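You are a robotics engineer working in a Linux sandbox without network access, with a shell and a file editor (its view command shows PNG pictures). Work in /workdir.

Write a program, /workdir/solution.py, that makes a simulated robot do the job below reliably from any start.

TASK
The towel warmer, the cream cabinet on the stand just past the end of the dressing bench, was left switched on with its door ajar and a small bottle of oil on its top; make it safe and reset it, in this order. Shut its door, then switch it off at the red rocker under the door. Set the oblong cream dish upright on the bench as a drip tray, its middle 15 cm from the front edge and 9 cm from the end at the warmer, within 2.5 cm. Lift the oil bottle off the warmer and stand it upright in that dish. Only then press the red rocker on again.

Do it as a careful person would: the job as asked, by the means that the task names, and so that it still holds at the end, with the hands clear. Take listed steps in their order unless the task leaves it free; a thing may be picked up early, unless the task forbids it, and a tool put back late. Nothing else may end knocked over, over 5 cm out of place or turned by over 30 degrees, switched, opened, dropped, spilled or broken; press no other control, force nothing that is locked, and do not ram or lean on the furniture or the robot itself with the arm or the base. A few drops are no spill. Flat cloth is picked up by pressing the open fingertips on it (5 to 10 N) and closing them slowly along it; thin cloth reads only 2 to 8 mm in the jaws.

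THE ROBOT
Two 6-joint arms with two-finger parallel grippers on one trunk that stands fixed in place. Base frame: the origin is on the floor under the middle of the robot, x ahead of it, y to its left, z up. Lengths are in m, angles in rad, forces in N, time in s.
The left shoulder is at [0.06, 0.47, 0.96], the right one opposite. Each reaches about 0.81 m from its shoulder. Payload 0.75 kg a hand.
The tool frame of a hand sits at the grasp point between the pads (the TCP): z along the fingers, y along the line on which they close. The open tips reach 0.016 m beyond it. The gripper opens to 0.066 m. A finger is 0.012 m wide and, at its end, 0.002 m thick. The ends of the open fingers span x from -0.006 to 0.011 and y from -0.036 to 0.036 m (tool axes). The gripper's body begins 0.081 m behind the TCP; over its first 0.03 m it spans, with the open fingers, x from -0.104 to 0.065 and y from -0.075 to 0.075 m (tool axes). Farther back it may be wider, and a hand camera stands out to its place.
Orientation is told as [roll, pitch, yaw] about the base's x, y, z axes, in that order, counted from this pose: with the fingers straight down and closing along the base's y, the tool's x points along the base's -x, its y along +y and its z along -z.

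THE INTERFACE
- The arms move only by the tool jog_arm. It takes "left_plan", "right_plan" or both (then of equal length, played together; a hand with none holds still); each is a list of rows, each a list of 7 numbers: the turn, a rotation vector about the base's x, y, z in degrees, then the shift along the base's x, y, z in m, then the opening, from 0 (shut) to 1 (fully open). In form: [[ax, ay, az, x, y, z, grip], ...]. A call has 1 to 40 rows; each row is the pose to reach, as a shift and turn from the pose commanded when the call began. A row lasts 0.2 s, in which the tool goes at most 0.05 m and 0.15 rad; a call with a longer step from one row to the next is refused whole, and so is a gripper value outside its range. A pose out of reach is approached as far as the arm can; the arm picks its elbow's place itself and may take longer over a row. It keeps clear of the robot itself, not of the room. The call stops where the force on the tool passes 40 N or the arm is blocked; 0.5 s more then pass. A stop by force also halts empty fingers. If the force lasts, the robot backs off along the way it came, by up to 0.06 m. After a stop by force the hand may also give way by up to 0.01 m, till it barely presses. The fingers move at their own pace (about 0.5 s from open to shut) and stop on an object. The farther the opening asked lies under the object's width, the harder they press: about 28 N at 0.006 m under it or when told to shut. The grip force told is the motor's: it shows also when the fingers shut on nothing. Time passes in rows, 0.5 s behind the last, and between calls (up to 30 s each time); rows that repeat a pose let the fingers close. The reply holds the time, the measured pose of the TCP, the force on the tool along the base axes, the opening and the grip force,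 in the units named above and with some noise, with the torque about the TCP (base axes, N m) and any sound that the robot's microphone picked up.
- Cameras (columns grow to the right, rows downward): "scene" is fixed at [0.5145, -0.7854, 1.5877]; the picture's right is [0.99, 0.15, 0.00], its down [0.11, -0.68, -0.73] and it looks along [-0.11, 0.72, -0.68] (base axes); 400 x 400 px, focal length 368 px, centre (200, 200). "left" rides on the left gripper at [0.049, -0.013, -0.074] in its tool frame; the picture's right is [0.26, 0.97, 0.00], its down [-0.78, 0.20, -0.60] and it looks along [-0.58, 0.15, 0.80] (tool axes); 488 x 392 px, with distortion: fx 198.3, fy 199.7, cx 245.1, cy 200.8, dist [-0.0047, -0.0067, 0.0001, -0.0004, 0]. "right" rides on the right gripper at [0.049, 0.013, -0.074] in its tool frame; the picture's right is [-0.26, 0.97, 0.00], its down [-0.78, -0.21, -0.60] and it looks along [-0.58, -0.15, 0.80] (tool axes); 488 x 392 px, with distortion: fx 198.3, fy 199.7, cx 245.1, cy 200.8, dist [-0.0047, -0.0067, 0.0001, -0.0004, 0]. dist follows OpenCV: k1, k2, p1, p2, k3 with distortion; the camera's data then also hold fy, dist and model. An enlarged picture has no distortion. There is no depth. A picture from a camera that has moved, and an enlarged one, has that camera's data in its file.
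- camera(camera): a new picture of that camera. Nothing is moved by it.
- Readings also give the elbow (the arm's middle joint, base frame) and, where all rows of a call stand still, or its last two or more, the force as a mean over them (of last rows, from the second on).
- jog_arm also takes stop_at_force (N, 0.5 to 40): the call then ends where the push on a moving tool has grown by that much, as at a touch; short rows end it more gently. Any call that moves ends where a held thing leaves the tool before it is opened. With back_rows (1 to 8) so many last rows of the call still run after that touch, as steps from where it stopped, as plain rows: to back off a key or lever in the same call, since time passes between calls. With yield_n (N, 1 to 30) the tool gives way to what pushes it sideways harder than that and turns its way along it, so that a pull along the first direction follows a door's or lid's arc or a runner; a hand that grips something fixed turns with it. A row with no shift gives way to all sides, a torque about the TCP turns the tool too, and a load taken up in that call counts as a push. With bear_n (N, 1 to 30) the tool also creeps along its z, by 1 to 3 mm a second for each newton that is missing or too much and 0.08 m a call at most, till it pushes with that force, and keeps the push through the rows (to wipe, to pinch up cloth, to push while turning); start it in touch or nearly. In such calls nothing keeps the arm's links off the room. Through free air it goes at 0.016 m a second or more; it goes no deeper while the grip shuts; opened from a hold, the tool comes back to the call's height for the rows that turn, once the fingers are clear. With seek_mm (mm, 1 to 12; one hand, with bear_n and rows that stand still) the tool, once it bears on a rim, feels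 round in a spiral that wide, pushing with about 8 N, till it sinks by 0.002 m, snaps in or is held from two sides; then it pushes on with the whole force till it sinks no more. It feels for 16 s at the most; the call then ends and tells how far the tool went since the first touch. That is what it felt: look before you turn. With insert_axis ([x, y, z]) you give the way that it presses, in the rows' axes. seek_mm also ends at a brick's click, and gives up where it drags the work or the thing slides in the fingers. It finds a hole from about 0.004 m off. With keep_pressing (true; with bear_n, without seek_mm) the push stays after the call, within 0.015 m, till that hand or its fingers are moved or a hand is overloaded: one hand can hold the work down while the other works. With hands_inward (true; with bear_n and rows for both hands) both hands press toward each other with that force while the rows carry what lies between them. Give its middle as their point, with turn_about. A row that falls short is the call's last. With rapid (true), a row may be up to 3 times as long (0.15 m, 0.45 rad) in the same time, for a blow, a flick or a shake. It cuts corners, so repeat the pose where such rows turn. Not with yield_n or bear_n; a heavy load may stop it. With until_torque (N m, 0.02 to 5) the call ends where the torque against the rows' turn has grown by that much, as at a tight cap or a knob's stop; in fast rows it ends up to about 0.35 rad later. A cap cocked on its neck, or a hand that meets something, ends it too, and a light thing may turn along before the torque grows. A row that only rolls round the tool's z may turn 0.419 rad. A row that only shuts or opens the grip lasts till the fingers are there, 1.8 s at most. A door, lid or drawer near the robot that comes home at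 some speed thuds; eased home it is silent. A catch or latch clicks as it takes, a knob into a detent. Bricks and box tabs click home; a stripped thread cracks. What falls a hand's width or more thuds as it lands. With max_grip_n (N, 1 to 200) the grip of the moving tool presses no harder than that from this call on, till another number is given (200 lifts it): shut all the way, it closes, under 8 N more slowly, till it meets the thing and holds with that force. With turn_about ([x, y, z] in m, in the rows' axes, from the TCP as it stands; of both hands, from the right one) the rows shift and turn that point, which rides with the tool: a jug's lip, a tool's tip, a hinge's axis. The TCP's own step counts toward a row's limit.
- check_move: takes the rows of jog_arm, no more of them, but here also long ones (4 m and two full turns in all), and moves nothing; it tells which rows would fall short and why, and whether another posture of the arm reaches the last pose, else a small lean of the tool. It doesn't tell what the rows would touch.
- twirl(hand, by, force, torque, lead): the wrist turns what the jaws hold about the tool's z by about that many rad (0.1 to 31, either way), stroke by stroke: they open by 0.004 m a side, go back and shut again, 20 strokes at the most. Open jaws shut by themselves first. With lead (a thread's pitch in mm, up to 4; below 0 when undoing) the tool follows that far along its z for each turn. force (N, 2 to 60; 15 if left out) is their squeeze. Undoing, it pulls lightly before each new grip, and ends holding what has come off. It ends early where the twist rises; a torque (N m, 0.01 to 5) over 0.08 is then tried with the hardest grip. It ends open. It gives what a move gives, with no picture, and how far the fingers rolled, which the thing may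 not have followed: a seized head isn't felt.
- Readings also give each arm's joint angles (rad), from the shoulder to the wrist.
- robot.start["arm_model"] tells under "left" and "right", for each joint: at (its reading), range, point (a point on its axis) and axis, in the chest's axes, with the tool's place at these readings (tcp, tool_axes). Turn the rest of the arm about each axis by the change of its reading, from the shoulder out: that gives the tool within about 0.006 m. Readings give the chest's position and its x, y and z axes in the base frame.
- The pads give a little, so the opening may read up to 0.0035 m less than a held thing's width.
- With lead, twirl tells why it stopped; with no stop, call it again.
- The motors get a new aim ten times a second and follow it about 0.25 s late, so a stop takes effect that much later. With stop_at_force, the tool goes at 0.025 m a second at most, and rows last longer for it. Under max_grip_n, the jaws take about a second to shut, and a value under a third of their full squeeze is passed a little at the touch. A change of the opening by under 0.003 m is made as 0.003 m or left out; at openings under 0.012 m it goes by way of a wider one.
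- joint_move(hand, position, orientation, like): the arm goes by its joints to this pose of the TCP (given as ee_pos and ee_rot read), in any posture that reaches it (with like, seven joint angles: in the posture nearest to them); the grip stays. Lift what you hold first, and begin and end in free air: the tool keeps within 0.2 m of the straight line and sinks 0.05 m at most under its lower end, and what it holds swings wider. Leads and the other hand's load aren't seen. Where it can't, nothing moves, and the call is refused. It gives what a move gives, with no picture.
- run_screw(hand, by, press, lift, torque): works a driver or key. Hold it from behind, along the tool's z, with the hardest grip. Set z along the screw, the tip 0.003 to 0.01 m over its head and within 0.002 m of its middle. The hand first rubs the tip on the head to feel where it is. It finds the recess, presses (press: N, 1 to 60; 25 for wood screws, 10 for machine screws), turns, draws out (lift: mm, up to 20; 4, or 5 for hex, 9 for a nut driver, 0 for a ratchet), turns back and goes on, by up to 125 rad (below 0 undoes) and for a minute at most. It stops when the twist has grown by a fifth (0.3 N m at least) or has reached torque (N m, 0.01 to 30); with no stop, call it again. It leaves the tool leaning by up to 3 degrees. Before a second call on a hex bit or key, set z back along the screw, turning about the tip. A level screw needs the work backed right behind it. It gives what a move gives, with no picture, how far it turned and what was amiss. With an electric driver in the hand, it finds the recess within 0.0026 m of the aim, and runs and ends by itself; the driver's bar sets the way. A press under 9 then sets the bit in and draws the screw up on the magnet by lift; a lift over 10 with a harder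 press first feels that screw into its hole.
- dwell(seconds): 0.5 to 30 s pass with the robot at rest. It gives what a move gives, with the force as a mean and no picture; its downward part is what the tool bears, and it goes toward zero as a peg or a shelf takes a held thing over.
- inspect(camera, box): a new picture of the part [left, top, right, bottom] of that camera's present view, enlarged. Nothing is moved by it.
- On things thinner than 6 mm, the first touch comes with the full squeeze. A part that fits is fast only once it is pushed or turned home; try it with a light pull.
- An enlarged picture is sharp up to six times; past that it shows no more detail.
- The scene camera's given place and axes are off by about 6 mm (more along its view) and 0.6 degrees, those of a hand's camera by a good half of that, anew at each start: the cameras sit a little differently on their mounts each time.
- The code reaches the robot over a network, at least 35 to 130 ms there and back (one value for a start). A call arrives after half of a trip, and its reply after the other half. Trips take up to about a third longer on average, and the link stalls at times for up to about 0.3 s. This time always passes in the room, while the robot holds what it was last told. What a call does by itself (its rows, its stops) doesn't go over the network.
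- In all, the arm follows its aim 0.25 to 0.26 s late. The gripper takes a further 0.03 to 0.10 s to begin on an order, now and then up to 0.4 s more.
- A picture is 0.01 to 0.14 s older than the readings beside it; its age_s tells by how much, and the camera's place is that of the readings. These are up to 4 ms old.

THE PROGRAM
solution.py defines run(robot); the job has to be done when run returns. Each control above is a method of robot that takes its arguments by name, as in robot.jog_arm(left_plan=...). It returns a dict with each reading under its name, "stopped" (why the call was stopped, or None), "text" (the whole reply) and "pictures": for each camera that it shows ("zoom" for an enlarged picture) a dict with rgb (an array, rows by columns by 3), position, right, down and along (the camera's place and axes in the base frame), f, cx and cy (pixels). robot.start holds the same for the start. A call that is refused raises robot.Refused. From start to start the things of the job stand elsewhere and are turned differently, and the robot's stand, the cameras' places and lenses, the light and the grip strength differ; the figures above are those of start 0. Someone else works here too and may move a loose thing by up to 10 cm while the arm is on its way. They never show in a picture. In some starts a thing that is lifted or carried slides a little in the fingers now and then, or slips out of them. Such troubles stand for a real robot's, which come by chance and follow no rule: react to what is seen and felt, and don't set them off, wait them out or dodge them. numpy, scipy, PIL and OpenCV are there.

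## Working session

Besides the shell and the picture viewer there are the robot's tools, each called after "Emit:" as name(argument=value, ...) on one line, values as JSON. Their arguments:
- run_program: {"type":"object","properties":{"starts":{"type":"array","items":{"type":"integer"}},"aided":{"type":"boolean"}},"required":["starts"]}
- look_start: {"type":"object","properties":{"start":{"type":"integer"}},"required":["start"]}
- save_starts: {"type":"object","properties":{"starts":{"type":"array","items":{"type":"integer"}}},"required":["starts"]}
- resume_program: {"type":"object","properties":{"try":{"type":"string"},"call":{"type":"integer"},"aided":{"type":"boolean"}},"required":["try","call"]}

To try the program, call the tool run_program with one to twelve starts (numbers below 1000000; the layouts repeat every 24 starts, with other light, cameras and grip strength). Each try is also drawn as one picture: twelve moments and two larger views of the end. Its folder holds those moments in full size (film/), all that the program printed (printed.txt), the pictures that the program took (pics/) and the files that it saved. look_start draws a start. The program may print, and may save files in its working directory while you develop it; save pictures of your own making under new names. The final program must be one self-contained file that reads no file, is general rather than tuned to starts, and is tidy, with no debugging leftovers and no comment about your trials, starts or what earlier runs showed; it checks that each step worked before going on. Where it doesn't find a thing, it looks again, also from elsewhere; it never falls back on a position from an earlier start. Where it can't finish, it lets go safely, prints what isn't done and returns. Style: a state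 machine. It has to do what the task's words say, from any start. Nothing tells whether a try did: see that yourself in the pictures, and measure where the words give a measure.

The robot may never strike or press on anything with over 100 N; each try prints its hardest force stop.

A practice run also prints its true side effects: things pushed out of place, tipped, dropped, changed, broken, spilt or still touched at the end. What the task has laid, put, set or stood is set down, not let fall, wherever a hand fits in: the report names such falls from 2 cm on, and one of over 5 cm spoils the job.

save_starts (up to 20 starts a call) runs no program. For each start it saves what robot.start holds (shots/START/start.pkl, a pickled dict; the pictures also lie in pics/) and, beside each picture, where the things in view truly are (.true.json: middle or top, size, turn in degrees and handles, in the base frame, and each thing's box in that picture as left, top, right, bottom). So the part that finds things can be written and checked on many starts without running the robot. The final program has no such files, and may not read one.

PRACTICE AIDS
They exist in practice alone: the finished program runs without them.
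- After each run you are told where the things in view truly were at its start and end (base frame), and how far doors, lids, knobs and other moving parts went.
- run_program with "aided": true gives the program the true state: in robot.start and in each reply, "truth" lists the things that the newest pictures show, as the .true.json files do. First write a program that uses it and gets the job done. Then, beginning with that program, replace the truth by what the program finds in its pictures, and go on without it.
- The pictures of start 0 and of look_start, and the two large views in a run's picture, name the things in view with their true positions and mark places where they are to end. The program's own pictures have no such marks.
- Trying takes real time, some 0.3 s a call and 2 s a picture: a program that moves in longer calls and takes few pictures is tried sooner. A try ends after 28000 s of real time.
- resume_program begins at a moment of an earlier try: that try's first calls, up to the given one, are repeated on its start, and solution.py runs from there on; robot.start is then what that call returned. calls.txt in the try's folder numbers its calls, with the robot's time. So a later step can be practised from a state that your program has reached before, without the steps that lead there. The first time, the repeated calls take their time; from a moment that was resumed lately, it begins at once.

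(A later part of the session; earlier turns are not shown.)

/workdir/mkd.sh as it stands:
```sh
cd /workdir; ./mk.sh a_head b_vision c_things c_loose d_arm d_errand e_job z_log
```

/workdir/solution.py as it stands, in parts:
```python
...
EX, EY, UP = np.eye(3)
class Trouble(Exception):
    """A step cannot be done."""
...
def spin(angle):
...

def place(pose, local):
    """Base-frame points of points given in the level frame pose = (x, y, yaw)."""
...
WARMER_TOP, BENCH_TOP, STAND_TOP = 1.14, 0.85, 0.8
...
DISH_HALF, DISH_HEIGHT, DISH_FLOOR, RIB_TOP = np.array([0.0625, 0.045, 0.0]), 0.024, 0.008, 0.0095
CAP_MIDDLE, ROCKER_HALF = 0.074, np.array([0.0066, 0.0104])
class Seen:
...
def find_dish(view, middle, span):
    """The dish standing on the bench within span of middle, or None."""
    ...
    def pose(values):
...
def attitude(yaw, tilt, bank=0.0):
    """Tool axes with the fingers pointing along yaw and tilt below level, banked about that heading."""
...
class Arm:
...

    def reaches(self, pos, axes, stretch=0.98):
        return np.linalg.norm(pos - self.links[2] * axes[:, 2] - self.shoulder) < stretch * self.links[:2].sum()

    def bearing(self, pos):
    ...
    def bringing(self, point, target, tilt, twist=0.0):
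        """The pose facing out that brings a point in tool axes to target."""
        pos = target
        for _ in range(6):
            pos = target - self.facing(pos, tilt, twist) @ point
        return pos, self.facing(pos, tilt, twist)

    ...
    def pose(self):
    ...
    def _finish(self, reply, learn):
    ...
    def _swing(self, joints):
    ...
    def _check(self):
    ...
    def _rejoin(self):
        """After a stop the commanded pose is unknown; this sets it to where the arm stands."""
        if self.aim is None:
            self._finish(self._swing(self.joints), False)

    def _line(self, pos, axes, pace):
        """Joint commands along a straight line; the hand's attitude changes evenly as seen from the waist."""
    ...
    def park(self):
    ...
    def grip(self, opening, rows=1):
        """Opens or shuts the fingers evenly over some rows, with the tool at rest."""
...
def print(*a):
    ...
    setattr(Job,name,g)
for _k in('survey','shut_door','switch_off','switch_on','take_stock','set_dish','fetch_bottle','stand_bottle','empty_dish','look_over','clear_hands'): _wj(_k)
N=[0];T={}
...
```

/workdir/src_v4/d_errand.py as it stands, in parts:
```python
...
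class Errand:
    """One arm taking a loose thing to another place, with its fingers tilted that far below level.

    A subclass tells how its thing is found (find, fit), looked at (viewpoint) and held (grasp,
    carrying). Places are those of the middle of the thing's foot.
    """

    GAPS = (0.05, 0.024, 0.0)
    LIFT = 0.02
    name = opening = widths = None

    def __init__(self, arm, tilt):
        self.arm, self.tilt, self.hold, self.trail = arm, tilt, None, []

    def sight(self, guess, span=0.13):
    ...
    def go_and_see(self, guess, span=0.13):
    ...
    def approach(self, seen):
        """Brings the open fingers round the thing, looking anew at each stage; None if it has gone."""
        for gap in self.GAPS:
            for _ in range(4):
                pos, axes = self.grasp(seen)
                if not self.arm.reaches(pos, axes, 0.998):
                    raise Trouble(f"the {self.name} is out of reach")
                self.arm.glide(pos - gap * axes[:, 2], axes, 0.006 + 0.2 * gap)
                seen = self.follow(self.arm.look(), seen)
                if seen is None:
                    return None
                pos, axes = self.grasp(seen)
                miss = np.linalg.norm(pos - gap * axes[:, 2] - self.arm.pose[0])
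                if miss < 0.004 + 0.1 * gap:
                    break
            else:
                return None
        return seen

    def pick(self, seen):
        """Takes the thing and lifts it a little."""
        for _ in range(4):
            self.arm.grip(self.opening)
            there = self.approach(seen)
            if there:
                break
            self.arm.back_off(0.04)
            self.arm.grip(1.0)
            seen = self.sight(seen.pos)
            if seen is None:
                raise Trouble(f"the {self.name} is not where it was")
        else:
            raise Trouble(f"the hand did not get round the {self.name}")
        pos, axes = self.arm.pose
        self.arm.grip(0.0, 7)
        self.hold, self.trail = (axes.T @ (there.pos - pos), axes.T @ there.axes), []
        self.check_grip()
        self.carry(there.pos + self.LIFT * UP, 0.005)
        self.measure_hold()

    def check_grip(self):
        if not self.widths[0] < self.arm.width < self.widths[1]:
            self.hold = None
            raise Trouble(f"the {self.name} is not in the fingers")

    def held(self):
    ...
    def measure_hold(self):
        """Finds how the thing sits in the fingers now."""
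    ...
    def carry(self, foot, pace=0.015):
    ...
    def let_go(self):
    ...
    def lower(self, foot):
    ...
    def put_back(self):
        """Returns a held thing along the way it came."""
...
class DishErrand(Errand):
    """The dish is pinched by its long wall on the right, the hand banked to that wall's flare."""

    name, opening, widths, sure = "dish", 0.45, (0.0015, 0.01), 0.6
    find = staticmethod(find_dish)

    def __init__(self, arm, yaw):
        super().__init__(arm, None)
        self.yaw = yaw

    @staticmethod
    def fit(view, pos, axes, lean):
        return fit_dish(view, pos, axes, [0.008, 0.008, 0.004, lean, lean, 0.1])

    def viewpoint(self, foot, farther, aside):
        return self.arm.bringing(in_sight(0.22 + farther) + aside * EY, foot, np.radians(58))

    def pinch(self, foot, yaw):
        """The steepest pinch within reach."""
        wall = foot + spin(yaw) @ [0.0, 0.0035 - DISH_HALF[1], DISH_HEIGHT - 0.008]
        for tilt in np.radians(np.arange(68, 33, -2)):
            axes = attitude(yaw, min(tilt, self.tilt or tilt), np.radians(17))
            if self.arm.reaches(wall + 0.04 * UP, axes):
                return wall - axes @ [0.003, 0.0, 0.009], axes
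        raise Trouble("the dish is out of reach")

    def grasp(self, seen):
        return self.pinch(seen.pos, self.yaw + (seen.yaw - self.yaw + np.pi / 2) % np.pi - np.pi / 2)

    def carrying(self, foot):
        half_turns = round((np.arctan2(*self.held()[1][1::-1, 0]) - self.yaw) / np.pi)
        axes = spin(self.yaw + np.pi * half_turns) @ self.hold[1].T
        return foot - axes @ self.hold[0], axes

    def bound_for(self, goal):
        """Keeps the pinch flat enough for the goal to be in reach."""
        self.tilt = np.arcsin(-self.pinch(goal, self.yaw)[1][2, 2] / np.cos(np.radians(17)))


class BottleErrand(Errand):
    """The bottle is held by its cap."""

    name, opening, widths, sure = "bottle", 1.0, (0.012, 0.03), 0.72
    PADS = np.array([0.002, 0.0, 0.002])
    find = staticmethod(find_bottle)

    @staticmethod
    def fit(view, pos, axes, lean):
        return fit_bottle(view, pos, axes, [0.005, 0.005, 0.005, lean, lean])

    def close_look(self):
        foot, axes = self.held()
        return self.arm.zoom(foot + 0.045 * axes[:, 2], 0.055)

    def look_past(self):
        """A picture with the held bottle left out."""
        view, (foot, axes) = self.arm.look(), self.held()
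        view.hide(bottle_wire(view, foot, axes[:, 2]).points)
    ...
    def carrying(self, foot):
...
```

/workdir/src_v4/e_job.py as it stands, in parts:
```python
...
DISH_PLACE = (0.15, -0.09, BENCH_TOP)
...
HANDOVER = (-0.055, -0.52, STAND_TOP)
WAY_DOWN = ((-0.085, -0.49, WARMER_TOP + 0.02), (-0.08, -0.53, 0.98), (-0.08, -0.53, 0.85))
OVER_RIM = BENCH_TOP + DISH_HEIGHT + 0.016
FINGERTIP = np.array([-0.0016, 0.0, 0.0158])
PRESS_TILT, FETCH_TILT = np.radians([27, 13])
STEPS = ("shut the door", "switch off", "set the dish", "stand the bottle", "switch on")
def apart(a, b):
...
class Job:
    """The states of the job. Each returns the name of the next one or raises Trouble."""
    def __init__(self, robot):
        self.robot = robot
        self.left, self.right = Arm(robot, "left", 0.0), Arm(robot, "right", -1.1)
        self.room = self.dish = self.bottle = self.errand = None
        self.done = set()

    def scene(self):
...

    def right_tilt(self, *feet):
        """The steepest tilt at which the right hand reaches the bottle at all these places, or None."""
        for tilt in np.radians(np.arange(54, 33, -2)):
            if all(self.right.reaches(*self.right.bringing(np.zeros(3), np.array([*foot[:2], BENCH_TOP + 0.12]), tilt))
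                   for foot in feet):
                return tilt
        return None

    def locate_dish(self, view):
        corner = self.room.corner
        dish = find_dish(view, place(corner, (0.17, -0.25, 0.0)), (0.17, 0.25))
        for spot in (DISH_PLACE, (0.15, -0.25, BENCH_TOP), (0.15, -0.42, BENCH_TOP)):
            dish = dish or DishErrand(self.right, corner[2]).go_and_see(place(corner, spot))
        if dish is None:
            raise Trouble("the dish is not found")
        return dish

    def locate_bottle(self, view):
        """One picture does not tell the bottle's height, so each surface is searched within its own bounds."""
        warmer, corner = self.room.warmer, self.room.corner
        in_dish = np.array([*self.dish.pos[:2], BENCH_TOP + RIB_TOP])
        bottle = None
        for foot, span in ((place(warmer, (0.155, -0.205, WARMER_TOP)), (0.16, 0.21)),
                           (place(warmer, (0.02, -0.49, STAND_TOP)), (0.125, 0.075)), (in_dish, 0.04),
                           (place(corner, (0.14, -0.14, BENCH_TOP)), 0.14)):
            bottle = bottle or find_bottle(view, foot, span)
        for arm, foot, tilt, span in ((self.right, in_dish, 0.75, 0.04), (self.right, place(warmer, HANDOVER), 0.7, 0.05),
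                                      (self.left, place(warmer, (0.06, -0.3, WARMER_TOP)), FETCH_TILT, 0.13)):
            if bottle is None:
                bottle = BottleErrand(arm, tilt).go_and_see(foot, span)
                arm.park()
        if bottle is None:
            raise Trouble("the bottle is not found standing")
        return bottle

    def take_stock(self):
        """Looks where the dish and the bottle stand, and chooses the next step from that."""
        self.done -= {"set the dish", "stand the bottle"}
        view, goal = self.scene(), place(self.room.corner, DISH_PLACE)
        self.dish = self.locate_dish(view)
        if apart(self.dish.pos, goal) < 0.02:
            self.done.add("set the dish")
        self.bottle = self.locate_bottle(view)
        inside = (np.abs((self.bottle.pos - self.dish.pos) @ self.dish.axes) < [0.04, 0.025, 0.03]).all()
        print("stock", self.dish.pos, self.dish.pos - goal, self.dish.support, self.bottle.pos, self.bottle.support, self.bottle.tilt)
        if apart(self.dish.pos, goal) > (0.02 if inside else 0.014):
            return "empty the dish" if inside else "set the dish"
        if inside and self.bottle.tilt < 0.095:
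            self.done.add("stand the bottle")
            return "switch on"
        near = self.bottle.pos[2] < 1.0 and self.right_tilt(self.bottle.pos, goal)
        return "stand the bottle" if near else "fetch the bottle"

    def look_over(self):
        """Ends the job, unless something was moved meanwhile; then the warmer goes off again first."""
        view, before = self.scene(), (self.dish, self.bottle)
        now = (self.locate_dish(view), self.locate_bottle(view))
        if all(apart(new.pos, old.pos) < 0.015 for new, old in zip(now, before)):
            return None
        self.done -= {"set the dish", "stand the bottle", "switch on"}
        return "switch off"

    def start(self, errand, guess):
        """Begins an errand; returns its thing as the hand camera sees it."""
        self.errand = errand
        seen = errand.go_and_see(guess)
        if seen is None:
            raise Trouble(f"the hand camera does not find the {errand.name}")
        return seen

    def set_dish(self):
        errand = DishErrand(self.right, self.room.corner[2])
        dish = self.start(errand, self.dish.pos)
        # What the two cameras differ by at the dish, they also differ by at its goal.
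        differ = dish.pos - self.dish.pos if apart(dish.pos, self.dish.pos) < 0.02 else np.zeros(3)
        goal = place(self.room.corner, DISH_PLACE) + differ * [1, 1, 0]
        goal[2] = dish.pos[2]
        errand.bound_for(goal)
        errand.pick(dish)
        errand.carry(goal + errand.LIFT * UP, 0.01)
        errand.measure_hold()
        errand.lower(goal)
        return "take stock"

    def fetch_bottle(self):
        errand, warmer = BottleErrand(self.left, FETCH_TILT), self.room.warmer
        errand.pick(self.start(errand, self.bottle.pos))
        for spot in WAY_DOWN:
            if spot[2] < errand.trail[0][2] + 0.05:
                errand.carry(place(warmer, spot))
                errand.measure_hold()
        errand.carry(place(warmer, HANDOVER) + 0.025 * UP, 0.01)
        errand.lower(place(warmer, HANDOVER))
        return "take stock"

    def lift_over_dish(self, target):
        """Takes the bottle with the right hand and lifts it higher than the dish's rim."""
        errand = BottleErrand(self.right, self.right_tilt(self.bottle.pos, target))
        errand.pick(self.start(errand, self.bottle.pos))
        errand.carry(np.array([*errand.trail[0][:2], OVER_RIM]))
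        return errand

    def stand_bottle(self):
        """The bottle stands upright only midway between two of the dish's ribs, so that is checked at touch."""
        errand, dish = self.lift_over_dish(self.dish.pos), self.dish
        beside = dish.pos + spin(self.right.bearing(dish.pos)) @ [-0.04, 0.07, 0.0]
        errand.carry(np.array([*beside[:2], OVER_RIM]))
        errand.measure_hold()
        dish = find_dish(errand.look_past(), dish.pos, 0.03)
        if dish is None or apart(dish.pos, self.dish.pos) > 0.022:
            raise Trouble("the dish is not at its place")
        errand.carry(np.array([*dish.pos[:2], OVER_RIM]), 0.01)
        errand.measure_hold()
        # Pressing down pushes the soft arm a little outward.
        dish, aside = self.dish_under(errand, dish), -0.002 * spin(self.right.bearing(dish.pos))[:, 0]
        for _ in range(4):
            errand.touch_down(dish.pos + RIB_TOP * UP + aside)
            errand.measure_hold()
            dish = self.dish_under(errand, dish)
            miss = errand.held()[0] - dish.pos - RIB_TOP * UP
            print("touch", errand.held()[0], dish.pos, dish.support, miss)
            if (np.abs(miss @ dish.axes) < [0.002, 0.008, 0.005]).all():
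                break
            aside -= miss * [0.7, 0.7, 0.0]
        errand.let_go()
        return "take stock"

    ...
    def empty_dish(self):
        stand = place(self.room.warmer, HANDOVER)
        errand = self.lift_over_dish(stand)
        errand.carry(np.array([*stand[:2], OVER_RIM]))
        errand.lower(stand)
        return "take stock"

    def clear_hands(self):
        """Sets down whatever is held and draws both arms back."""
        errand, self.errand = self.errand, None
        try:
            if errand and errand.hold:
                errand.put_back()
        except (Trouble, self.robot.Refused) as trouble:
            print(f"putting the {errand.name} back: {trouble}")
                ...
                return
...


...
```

```bash
cd /workdir && python3 - <<'E'
def sub(f,a,b):
    p=f'src/{f}.py';s=open(p).read();assert s.count(a)==1,(f,a,s.count(a));open(p,'w').write(s.replace(a,b))
sub('d_arm','''    def reaches(self, pos, axes, stretch=0.98):
        return np.linalg.norm(pos - self.links[2] * axes[:, 2] - self.shoulder) < stretch * self.links[:2].sum()
''','''    def stretch(self, pos, axes):
        """The share of its length that the arm needs for a pose."""
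        return np.linalg.norm(pos - self.links[2] * axes[:, 2] - self.shoulder) / self.links[:2].sum()

    def steepest(self, poses, most, least):
        """The steepest tilt between these degrees that keeps the elbow well bent in all of poses(tilt).

        In a nearly straight arm the joints' friction reads as a force large enough to stop it.
        Gives None where even the flattest tilt is out of reach.
        """
        for tilt in np.radians(np.arange(most, least - 1, -1)):
            stretch = max(self.stretch(*pose) for pose in poses(tilt))
            if stretch < 0.91:
                break
        return tilt if stretch < 0.98 else None
''')
sub('d_arm','''            self._finish(self._swing(self.joints), False)
''','''            self._finish(self._swing(self.joints), False)
            self._check()
''')
sub('d_errand','''if not self.arm.reaches(pos, axes, 0.998):''','''if self.arm.stretch(pos, axes) > 0.99:''')
sub('d_errand','''        self.arm.grip(0.0, 7)
        self.hold, self.trail = (axes.T @ (there.pos - pos), axes.T @ there.axes), []
        self.check_grip()
''','''        self.arm.grip(0.0, 7)
        if not self.gripped():
            self.let_go()
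            raise Trouble(f"the fingers missed the {self.name}")
        self.hold, self.trail = (axes.T @ (there.pos - pos), axes.T @ there.axes), []
''')
sub('d_errand','''    def check_grip(self):
        if not self.widths[0] < self.arm.width < self.widths[1]:
            self.hold = None
            raise Trouble(f"the {self.name} is not in the fingers")
''','''    def gripped(self):
        return self.widths[0] < self.arm.width < self.widths[1]

    def check_grip(self):
        if not self.gripped():
            self.hold = None
            raise Trouble(f"the {self.name} has left the fingers")
''')
sub('d_errand','''    """One arm taking a loose thing to another place, with its fingers tilted that far below level.
''','''    """One arm taking a loose thing to another place.
''')
sub('d_errand','''    def __init__(self, arm, tilt):
        self.arm, self.tilt, self.hold, self.trail = arm, tilt, None, []
''','''    def __init__(self, arm):
        self.arm, self.hold, self.trail = arm, None, []
''')
sub('d_errand','''    def __init__(self, arm, yaw):
        super().__init__(arm, None)
        self.yaw = yaw
''','''    def __init__(self, arm, goal, yaw):
        super().__init__(arm)
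        self.goal, self.yaw = goal, yaw
''')
s=open('src/d_errand.py').read()
a=s.index('    def pinch(self, foot, yaw):');b=s.index('    def carrying(self, foot):\n        half_turns')
s=s[:a]+'''    @staticmethod
    def pinch(foot, yaw, tilt):
        wall = foot + spin(yaw) @ [0.0, 0.0035 - DISH_HALF[1], DISH_HEIGHT - 0.008]
        axes = attitude(yaw, tilt, np.radians(17))
        return wall - axes @ [0.003, 0.0, 0.009], axes

    def grasp(self, seen):
        yaw = self.yaw + (seen.yaw - self.yaw + np.pi / 2) % np.pi - np.pi / 2
        ends = ((seen.pos + self.LIFT * UP, yaw), (self.goal + self.LIFT * UP, self.yaw))
        tilt = self.arm.steepest(lambda tilt: [self.pinch(*end, tilt) for end in ends], 68, 34)
        if tilt is None:
            raise Trouble("the dish is out of reach")
        return self.pinch(seen.pos, yaw, tilt)

'''+s[b:]
a=s.index('\n    def bound_for');b=s.index('\n\nclass BottleErrand')
s=s[:a]+s[b:]
open('src/d_errand.py','w').write(s)
sub('d_errand','''    """The bottle is held by its cap."""
''','''    """The bottle is held by its cap, with the fingers tilted that far below level."""
''')
sub('d_errand','''    find = staticmethod(find_bottle)
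''','''    find = staticmethod(find_bottle)

    def __init__(self, arm, tilt):
        super().__init__(arm)
        self.tilt = tilt
''')
s=open('src/e_job.py').read()
a=s.index('    def right_tilt');b=s.index('    def locate_dish')
s=s[:a]+'''    def bottle_errand(self, arm, *feet):
        """An errand in which that arm reaches the bottle at all these places, or None.

        The right hand comes steeply over the bench, the left one flatly onto the warmer's top.
        """
        def poses(tilt):
            return [arm.bringing(np.zeros(3), np.array([*foot[:2], max(foot[2] + 0.02, OVER_RIM) + CAP_MIDDLE]), tilt)
                    for foot in feet]

        tilt = arm.steepest(poses, *((54, 40) if arm is self.right else (13, 8)))
        return None if tilt is None else BottleErrand(arm, tilt)

'''+s[b:]
open('src/e_job.py','w').write(s)
sub('e_job','''            dish = dish or DishErrand(self.right, corner[2]).go_and_see(place(corner, spot))
''','''            dish = dish or self.dish_errand().go_and_see(place(corner, spot))
''')
sub('e_job','''    def bottle_errand(self''','''    def dish_errand(self):
        return DishErrand(self.right, place(self.room.corner, DISH_PLACE), self.room.corner[2])

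    def bottle_errand(self''')
sub('e_job','''        for arm, foot, tilt, span in ((self.right, in_dish, 0.75, 0.04), (self.right, place(warmer, HANDOVER), 0.7, 0.05),
                                      (self.left, place(warmer, (0.06, -0.3, WARMER_TOP)), FETCH_TILT, 0.13)):
            if bottle is None:
                bottle = BottleErrand(arm, tilt).go_and_see(foot, span)
                arm.park()
''','''        for arm, foot, span in ((self.right, in_dish, 0.04), (self.right, place(warmer, HANDOVER), 0.05),
                                (self.left, place(warmer, (0.06, -0.3, WARMER_TOP)), 0.13)):
            errand = self.bottle_errand(arm, foot)
            if errand and not bottle:
                bottle = errand.go_and_see(foot + self.differ * (arm is self.right), span)
                arm.park()
''')
sub('e_job','''self.right_tilt(self.bottle.pos, goal)
        return''','''self.bottle_errand(self.right, self.bottle.pos)
        return''')
sub('e_job','''PRESS_TILT, FETCH_TILT = np.radians([27, 13])''','''PRESS_TILT = np.radians(27)''')
sub('e_job','''        self.done = set()
''','''        self.differ = np.zeros(3)  # where the right hand sees things, less where the fixed camera does
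        self.done = set()
''')
s=open('src/e_job.py').read()
a=s.index('    def start(self');b=s.index('    def stand_bottle')
s=s[:a]+'''    def start(self, errand, guess):
        """Begins an errand; returns its thing as the hand camera sees it."""
        if errand is None:
            raise Trouble("the place is out of reach")
        self.errand = errand
        seen = errand.go_and_see(guess)
        if seen is None:
            raise Trouble(f"the hand camera does not find the {errand.name}")
        return seen

    def set_dish(self):
        errand = self.dish_errand()
        dish = self.start(errand, self.dish.pos + self.differ)
        if apart(dish.pos, self.dish.pos) < 0.035:
            self.differ = (dish.pos - self.dish.pos) * [1, 1, 0]
        goal = np.array([*(errand.goal + self.differ)[:2], dish.pos[2]])
        errand.pick(dish)
        errand.carry(goal + errand.LIFT * UP, 0.01)
        errand.measure_hold()
        errand.lower(goal)
        return "take stock"

    def fetch_bottle(self):
        errand, warmer = self.bottle_errand(self.left, self.bottle.pos), self.room.warmer
        bottle = self.start(errand, self.bottle.pos)
        errand.pick(bottle)
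        for spot in WAY_DOWN:
            if spot[2] < errand.trail[0][2] + 0.05:
                errand.carry(place(warmer, spot))
                errand.measure_hold()
        errand.carry(place(warmer, HANDOVER) + 0.025 * UP, 0.01)
        errand.lower(place(warmer, HANDOVER))
        return "take stock"

    def lift_over_dish(self, target):
        """Takes the bottle with the right hand and lifts it higher than the dish's rim."""
        errand = self.bottle_errand(self.right, self.bottle.pos, target)
        bottle = self.start(errand, self.bottle.pos + self.differ)
        errand.pick(bottle)
        errand.carry(np.array([*errand.trail[0][:2], OVER_RIM]))
        return errand

'''+s[b:]
a=s.index('    def clear_hands');
s=s[:a]+'''    def free_hands(self):
        """Sets down whatever is still held."""
        if self.errand and self.errand.hold:
            self.errand.put_back()

    def withdraw(self):
        self.free_hands()
        self.left.park()
        self.right.park()


def run(robot):
    job = Job(robot)
    # Each state with its action, the state that follows trouble, and how often it may be entered.
    states = {
        "survey": (job.survey, "survey", 3),
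        "shut the door": (job.shut_door, "shut the door", 3),
        "switch off": (job.switch_off, "switch off", 4),
        "take stock": (job.take_stock, "take stock", 20),
        "set the dish": (job.set_dish, "take stock", 6),
        "fetch the bottle": (job.fetch_bottle, "take stock", 4),
        "stand the bottle": (job.stand_bottle, "take stock", 5),
        "empty the dish": (job.empty_dish, "take stock", 3),
        "switch on": (job.switch_on, "switch on", 4),
        "look over": (job.look_over, "look over", 3),
        "withdraw": (job.withdraw, "withdraw", 3),
    }
    state, entered, troubles = "survey", collections.Counter(), 0
    while state and entered["withdraw"] < states["withdraw"][2]:
        if entered[state] >= states[state][2] or troubles >= 4:
            state = "withdraw"
        action, after_trouble, _ = states[state]
        entered[state] += 1
        try:
            job.free_hands()
            state, troubles = action(), 0
        except (Trouble, robot.Refused) as trouble:
            print(f"{state}: {trouble}")
            state, troubles = after_trouble, troubles + 1
    missing = [step for step in STEPS if step not in job.done]
    print("not done: " + ", ".join(missing) if missing else "done")
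'''
open('src/e_job.py','w').write(s)
sub('e_job','''    def withdraw(self):
        self.free_hands()
''','''    def withdraw(self):
''')
sub('e_job','''zip(now, before)):
            return None''','''zip(now, before)):
            return "withdraw"''')
sub('e_job','''        errand, dish = self.lift_over_dish(self.dish.pos), self.dish
        beside = dish.pos + spin(self.right.bearing(dish.pos)) @ [-0.04, 0.07, 0.0]
''','''        errand, guess = self.lift_over_dish(self.dish.pos), self.dish.pos + self.differ
        beside = guess + spin(self.right.bearing(guess)) @ [-0.04, 0.07, 0.0]
''')
sub('e_job','''        dish = find_dish(errand.look_past(), dish.pos, 0.03)
        if dish is None or apart(dish.pos, self.dish.pos) > 0.022:''','''        dish = find_dish(errand.look_past(), guess, 0.03)
        if dish is None or apart(dish.pos, guess) > 0.022:''')
sub('e_job','''        for _ in range(4):
            errand.touch_down''','''        for _ in range(6):
            errand.touch_down''')
sub('e_job','[0.7, 0.7, 0.0]','[0.4, 0.4, 0.0]')
sub('e_job','''        stand = place(self.room.warmer, HANDOVER)
''','''        stand = place(self.room.warmer, HANDOVER) + self.differ
''')
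sub('z_log',"'clear_hands'","'withdraw'")
E
grep -n "reaches(\|right_tilt\|FETCH_TILT\|bound_for\|clear_hands" src/[a-e]_*.py; ./mkd.sh; python3 -m pyflakes solution.py 2>&1 | head
```

```text
python3.13: No module named pyflakes
```

Emit:
run_program(starts=[41,45,48,44,50,51,52,53,54,55,56,57], aided=true)

```text
start 41: the program ran to its end; ended at 455 s after 373 calls; force stops 0; side effects: none; picture: runs/021_start41/film.png
truly, at the start (base frame, m): towel warmer door middle [0.538, 0.343, 0.999], turned to 25.0 degrees (shut 0.0, open 110.0); soap dish middle [0.591, -0.193, 0.862], turned 180.0 degrees; dressing bench top top [0.89, -0.81, 0.85], turned -180.0 degrees; oil dropper bottle middle [0.68, 0.24, 1.18], turned 180.0 degrees; lid middle [0.68, 0.24, 1.214], turned -180.0 degrees
truly, at the end (base frame, m): towel warmer door middle [0.627, 0.329, 0.999], turned to 0.0 degrees (shut 0.0, open 110.0); towel warmer switch middle [0.628, 0.18, 0.834], turned to -7.0 degrees (shut -7.0, open 7.0); soap dish middle [0.591, -0.193, 0.862], turned 180.0 degrees; oil dropper bottle middle [0.68, 0.24, 1.18], turned 180.0 degrees
truly, parts that move: towel warmer door turns from 0 (shut) to 110 (open) degrees: 25 at the start, 0 to 25 on the way, 0 at the end; towel warmer switch turns from -7 (shut) to 7 (open) degrees: 7 at the start, -7 to 7 on the way, -7 at the end; bench top left drawer slides from 0 (shut) to 430 (open) mm: 0 at the start, 0 to 0 on the way, 0 at the end
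set the dish: the hand did not get round the dish
set the dish: the hand did not get round the dish
set the dish: the hand did not get round the dish
set the dish: the hand did not get round the dish
set the dish: the hand did not get round the dish
set the dish: the hand did not get round the dish
not done: set the dish, stand the bottle, switch on

start 45: the program ran to its end; ended at 405 s after 362 calls; force stops 0; side effects: none; picture: runs/021_start45/film.png
truly, at the start (base frame, m): towel warmer door middle [0.538, 0.343, 0.999], turned to 25.0 degrees (shut 0.0, open 110.0); soap dish middle [0.57, -0.28, 0.862], turned 180.0 degrees; dressing bench top top [0.89, -0.81, 0.85], turned -180.0 degrees; oil dropper bottle middle [0.68, 0.24, 1.18], turned 180.0 degrees; lid middle [0.68, 0.24, 1.214], turned -180.0 degrees
truly, at the end (base frame, m): towel warmer door middle [0.627, 0.329, 0.999], turned to 0.0 degrees (shut 0.0, open 110.0); towel warmer switch middle [0.628, 0.18, 0.834], turned to -7.0 degrees (shut -7.0, open 7.0); soap dish middle [0.57, -0.28, 0.862], turned 180.0 degrees; oil dropper bottle middle [0.68, 0.24, 1.18], turned 180.0 degrees; lid middle [0.68, 0.24, 1.214], turned -180.0 degrees
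truly, parts that move: towel warmer door turns from 0 (shut) to 110 (open) degrees: 25 at the start, 0 to 25 on the way, 0 at the end; towel warmer switch turns from -7 (shut) to 7 (open) degrees: 7 at the start, -7 to 7 on the way, -7 at the end; bench top left drawer slides from 0 (shut) to 430 (open) mm: 0 at the start, 0 to 0 on the way, 0 at the end
set the dish: the hand did not get round the dish
set the dish: the hand did not get round the dish
set the dish: the hand did not get round the dish
set the dish: the hand did not get round the dish
set the dish: the hand did not get round the dish
set the dish: the hand did not get round the dish
not done: set the dish, stand the bottle, switch on

start 48: the program ran to its end; ended at 269 s after 237 calls; force stops 0; side effects: none; picture: runs/021_start48/film.png
truly, at the start (base frame, m): towel warmer door middle [0.488, 0.293, 0.999], turned to 25.0 degrees (shut 0.0, open 110.0); soap dish middle [0.593, -0.429, 0.862], turned 180.0 degrees; oil dropper bottle middle [0.63, 0.19, 1.18], turned 180.0 degrees; lid middle [0.63, 0.19, 1.214], turned -180.0 degrees
truly, at the end (base frame, m): towel warmer door middle [0.577, 0.279, 0.999], turned to 0.0 degrees (shut 0.0, open 110.0); towel warmer switch middle [0.578, 0.13, 0.834], turned to 7.0 degrees (shut -7.0, open 7.0); soap dish middle [0.612, -0.184, 0.862], turned 180.0 degrees; oil dropper bottle middle [0.611, -0.184, 0.899], turned 144.0 degrees
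truly, parts that move: towel warmer door turns from 0 (shut) to 110 (open) degrees: 25 at the start, 0 to 25 on the way, 0 at the end; towel warmer switch turns from -7 (shut) to 7 (open) degrees: 7 at the start, -7 to 7 on the way, 7 at the end; bench top left drawer slides from 0 (shut) to 430 (open) mm: 0 at the start, 0 to 0 on the way, 0 at the end
done

start 44: the program ran to its end; ended at 290 s after 226 calls; force stops 0; side effects: bath oil/cap on the floor; bath oil broken; spilled 16 ml or g; bath oil/cap was pushed out of place; bath oil/cap was dropped, not set down; something was spilt; picture: runs/021_start44/film.png
truly, at the start (base frame, m): towel warmer door middle [0.538, 0.293, 0.999], turned to 25.0 degrees (shut 0.0, open 110.0); soap dish middle [0.693, -0.356, 0.862], turned 180.0 degrees; dressing bench top top [0.89, -0.86, 0.85], turned -180.0 degrees; oil dropper bottle middle [0.68, 0.19, 1.18], turned 180.0 degrees
truly, at the end (base frame, m): towel warmer door middle [0.627, 0.279, 0.999], turned to 0.0 degrees (shut 0.0, open 110.0); soap dish middle [0.656, -0.185, 0.862], turned -179.0 degrees
truly, parts that move: towel warmer door turns from 0 (shut) to 110 (open) degrees: 25 at the start, 0 to 25 on the way, 0 at the end; towel warmer switch turns from -7 (shut) to 7 (open) degrees: 7 at the start, -7 to 7 on the way, -7 at the end; bench top left drawer slides from 0 (shut) to 430 (open) mm: 0 at the start, 0 to 0 on the way, 0 at the end
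fetch the bottle: the left arm was stopped in row 15 (left hand): the held thing left the tool; the commanded pose is now the measured one
take stock: the bottle has left the fingers
take stock: the bottle is not found standing
take stock: the bottle is not found standing
not done: stand the bottle, switch on

start 50: the program ran to its end; ended at 276 s after 239 calls; force stops 0; side effects: none; picture: runs/021_start50/film.png
truly, at the start (base frame, m): towel warmer door middle [0.488, 0.293, 0.999], turned to 25.0 degrees (shut 0.0, open 110.0); soap dish middle [0.537, -0.203, 0.862], turned 180.0 degrees; dressing bench top top [0.84, -0.86, 0.85], turned -180.0 degrees; oil dropper bottle middle [0.63, 0.19, 1.18], turned 180.0 degrees; lid middle [0.63, 0.19, 1.214], turned -180.0 degrees
truly, at the end (base frame, m): towel warmer door middle [0.577, 0.279, 0.999], turned to 0.0 degrees (shut 0.0, open 110.0); towel warmer switch middle [0.578, 0.13, 0.834], turned to 7.0 degrees (shut -7.0, open 7.0); soap dish middle [0.604, -0.185, 0.862], turned -180.0 degrees; dressing bench top top [0.84, -0.86, 0.85], turned -180.0 degrees; oil dropper bottle middle [0.603, -0.187, 0.899], turned 142.0 degrees
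truly, parts that move: towel warmer door turns from 0 (shut) to 110 (open) degrees: 25 at the start, 0 to 25 on the way, 0 at the end; towel warmer switch turns from -7 (shut) to 7 (open) degrees: 7 at the start, -7 to 7 on the way, 7 at the end; bench top left drawer slides from 0 (shut) to 430 (open) mm: 0 at the start, 0 to 0 on the way, 0 at the end
done

start 51: the program ran to its end; ended at 265 s after 239 calls; force stops 0; side effects: none; picture: runs/021_start51/film.png
truly, at the start (base frame, m): towel warmer door middle [0.388, 0.293, 0.999], turned to 25.0 degrees (shut 0.0, open 110.0); soap dish middle [0.417, -0.188, 0.862], turned 180.0 degrees; oil dropper bottle middle [0.53, 0.19, 1.18], turned 180.0 degrees; lid middle [0.53, 0.19, 1.214], turned -180.0 degrees
truly, at the end (base frame, m): towel warmer door middle [0.477, 0.279, 0.999], turned to 0.0 degrees (shut 0.0, open 110.0); towel warmer switch middle [0.478, 0.13, 0.834], turned to 7.0 degrees (shut -7.0, open 7.0); soap dish middle [0.504, -0.185, 0.862], turned 180.0 degrees; dressing bench top top [0.74, -0.86, 0.85], turned -180.0 degrees; oil dropper bottle middle [0.505, -0.185, 0.899], turned 140.0 degrees
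truly, parts that move: towel warmer door turns from 0 (shut) to 110 (open) degrees: 25 at the start, 0 to 25 on the way, 0 at the end; towel warmer switch turns from -7 (shut) to 7 (open) degrees: 7 at the start, -7 to 7 on the way, 7 at the end; bench top left drawer slides from 0 (shut) to 430 (open) mm: 0 at the start, 0 to 0 on the way, 0 at the end
done

start 52: the program ran to its end; ended at 250 s after 230 calls; force stops 0; side effects: none; picture: runs/021_start52/film.png
truly, at the start (base frame, m): towel warmer door middle [0.438, 0.443, 0.999], turned to 25.0 degrees (shut 0.0, open 110.0); soap dish middle [0.482, -0.242, 0.862], turned 180.0 degrees; dressing bench top top [0.79, -0.71, 0.85], turned -180.0 degrees; oil dropper bottle middle [0.58, 0.34, 1.18], turned 180.0 degrees; lid middle [0.58, 0.34, 1.214], turned -180.0 degrees
truly, at the end (base frame, m): towel warmer door middle [0.527, 0.429, 0.999], turned to 0.0 degrees (shut 0.0, open 110.0); towel warmer switch middle [0.528, 0.28, 0.834], turned to 7.0 degrees (shut -7.0, open 7.0); soap dish middle [0.553, -0.037, 0.862], turned -179.0 degrees; oil dropper bottle middle [0.552, -0.039, 0.899], turned 136.0 degrees
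truly, parts that move: towel warmer door turns from 0 (shut) to 110 (open) degrees: 25 at the start, 0 to 25 on the way, 0 at the end; towel warmer switch turns from -7 (shut) to 7 (open) degrees: 7 at the start, -7 to 7 on the way, 7 at the end; bench top left drawer slides from 0 (shut) to 430 (open) mm: 0 at the start, 0 to 0 on the way, 0 at the end
done

start 53: the program ran to its end; ended at 258 s after 228 calls; force stops 0; side effects: none; picture: runs/021_start53/film.png
truly, at the start (base frame, m): towel warmer door middle [0.438, 0.443, 0.999], turned to 25.0 degrees (shut 0.0, open 110.0); soap dish middle [0.602, -0.167, 0.862], turned 180.0 degrees; dressing bench top top [0.79, -0.71, 0.85], turned -180.0 degrees; oil dropper bottle middle [0.58, 0.34, 1.18], turned 180.0 degrees; lid middle [0.58, 0.34, 1.214], turned -180.0 degrees
truly, at the end (base frame, m): towel warmer door middle [0.527, 0.429, 0.999], turned to 0.0 degrees (shut 0.0, open 110.0); towel warmer switch middle [0.528, 0.28, 0.834], turned to 7.0 degrees (shut -7.0, open 7.0); soap dish middle [0.556, -0.034, 0.862], turned 180.0 degrees; oil dropper bottle middle [0.555, -0.034, 0.899], turned 140.0 degrees
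truly, parts that move: towel warmer door turns from 0 (shut) to 110 (open) degrees: 25 at the start, 0 to 25 on the way, 0 at the end; towel warmer switch turns from -7 (shut) to 7 (open) degrees: 7 at the start, -7 to 7 on the way, 7 at the end; bench top left drawer slides from 0 (shut) to 430 (open) mm: 0 at the start, 0 to 0 on the way, 0 at the end
done

start 54: the program ran to its end; ended at 415 s after 370 calls; force stops 0; side effects: none; picture: runs/021_start54/film.png
truly, at the start (base frame, m): towel warmer door middle [0.538, 0.343, 0.999], turned to 25.0 degrees (shut 0.0, open 110.0); soap dish middle [0.558, -0.358, 0.862], turned 180.0 degrees; dressing bench top top [0.89, -0.81, 0.85], turned -180.0 degrees; oil dropper bottle middle [0.68, 0.24, 1.18], turned 180.0 degrees; lid middle [0.68, 0.24, 1.214], turned -180.0 degrees
truly, at the end (base frame, m): towel warmer door middle [0.627, 0.329, 0.999], turned to 0.0 degrees (shut 0.0, open 110.0); towel warmer switch middle [0.628, 0.18, 0.834], turned to -7.0 degrees (shut -7.0, open 7.0); soap dish middle [0.558, -0.358, 0.862], turned 180.0 degrees; oil dropper bottle middle [0.68, 0.24, 1.18], turned 180.0 degrees; lid middle [0.68, 0.24, 1.214], turned -180.0 degrees
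truly, parts that move: towel warmer door turns from 0 (shut) to 110 (open) degrees: 25 at the start, 0 to 25 on the way, 0 at the end; towel warmer switch turns from -7 (shut) to 7 (open) degrees: 7 at the start, -7 to 7 on the way, -7 at the end; bench top left drawer slides from 0 (shut) to 430 (open) mm: 0 at the start, 0 to 0 on the way, 0 at the end
set the dish: the hand did not get round the dish
set the dish: the hand did not get round the dish
set the dish: the hand did not get round the dish
set the dish: the hand did not get round the dish
set the dish: the hand did not get round the dish
set the dish: the hand did not get round the dish
not done: set the dish, stand the bottle, switch on

start 55: the program ran to its end; ended at 272 s after 238 calls; force stops 0; side effects: none; picture: runs/021_start55/film.png
truly, at the start (base frame, m): towel warmer door middle [0.438, 0.443, 0.999], turned to 25.0 degrees (shut 0.0, open 110.0); soap dish middle [0.622, -0.184, 0.862], turned 180.0 degrees; dressing bench top top [0.79, -0.71, 0.85], turned -180.0 degrees; oil dropper bottle middle [0.58, 0.34, 1.18], turned 180.0 degrees; lid middle [0.58, 0.34, 1.214], turned -180.0 degrees
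truly, at the end (base frame, m): towel warmer door middle [0.527, 0.429, 0.999], turned to 0.0 degrees (shut 0.0, open 110.0); towel warmer switch middle [0.528, 0.28, 0.834], turned to 7.0 degrees (shut -7.0, open 7.0); soap dish middle [0.553, -0.038, 0.862], turned -179.0 degrees; oil dropper bottle middle [0.552, -0.04, 0.899], turned 136.0 degrees
truly, parts that move: towel warmer door turns from 0 (shut) to 110 (open) degrees: 25 at the start, 0 to 25 on the way, 0 at the end; towel warmer switch turns from -7 (shut) to 7 (open) degrees: 7 at the start, -7 to 7 on the way, 7 at the end; bench top left drawer slides from 0 (shut) to 430 (open) mm: 0 at the start, 0 to 0 on the way, 0 at the end
done

start 56: the program ran to its end; ended at 254 s after 231 calls; force stops 0; side effects: none; picture: runs/021_start56/film.png
truly, at the start (base frame, m): towel warmer door middle [0.488, 0.393, 0.999], turned to 25.0 degrees (shut 0.0, open 110.0); soap dish middle [0.559, -0.288, 0.862], turned 180.0 degrees; dressing bench top top [0.84, -0.76, 0.85], turned -180.0 degrees; oil dropper bottle middle [0.63, 0.29, 1.18], turned 180.0 degrees; lid middle [0.63, 0.29, 1.214], turned -180.0 degrees
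truly, at the end (base frame, m): towel warmer door middle [0.577, 0.379, 0.999], turned to 0.0 degrees (shut 0.0, open 110.0); towel warmer switch middle [0.578, 0.23, 0.834], turned to 7.0 degrees (shut -7.0, open 7.0); soap dish middle [0.604, -0.086, 0.862], turned -180.0 degrees; oil dropper bottle middle [0.603, -0.088, 0.899], turned 141.0 degrees
truly, parts that move: towel warmer door turns from 0 (shut) to 110 (open) degrees: 25 at the start, 0 to 25 on the way, 0 at the end; towel warmer switch turns from -7 (shut) to 7 (open) degrees: 7 at the start, -7 to 7 on the way, 7 at the end; bench top left drawer slides from 0 (shut) to 430 (open) mm: 0 at the start, 0 to 0 on the way, 0 at the end
done

start 57: the program ran to its end; ended at 272 s after 236 calls; force stops 0; side effects: none; picture: runs/021_start57/film.png
truly, at the start (base frame, m): towel warmer door middle [0.538, 0.293, 0.999], turned to 25.0 degrees (shut 0.0, open 110.0); soap dish middle [0.545, -0.335, 0.862], turned -180.0 degrees; dressing bench top top [0.89, -0.86, 0.85], turned -180.0 degrees; oil dropper bottle middle [0.68, 0.19, 1.18], turned 180.0 degrees
truly, at the end (base frame, m): towel warmer door middle [0.627, 0.279, 0.999], turned to 0.0 degrees (shut 0.0, open 110.0); towel warmer switch middle [0.628, 0.13, 0.834], turned to 7.0 degrees (shut -7.0, open 7.0); soap dish middle [0.624, -0.183, 0.862], turned 179.0 degrees; dressing bench top top [0.89, -0.86, 0.85], turned -180.0 degrees; oil dropper bottle middle [0.625, -0.183, 0.899], turned 147.0 degrees
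truly, parts that move: towel warmer door turns from 0 (shut) to 110 (open) degrees: 25 at the start, 0 to 25 on the way, 0 at the end; towel warmer switch turns from -7 (shut) to 7 (open) degrees: 7 at the start, -7 to 7 on the way, 7 at the end; bench top left drawer slides from 0 (shut) to 430 (open) mm: 0 at the start, 0 to 0 on the way, 0 at the end
done
```

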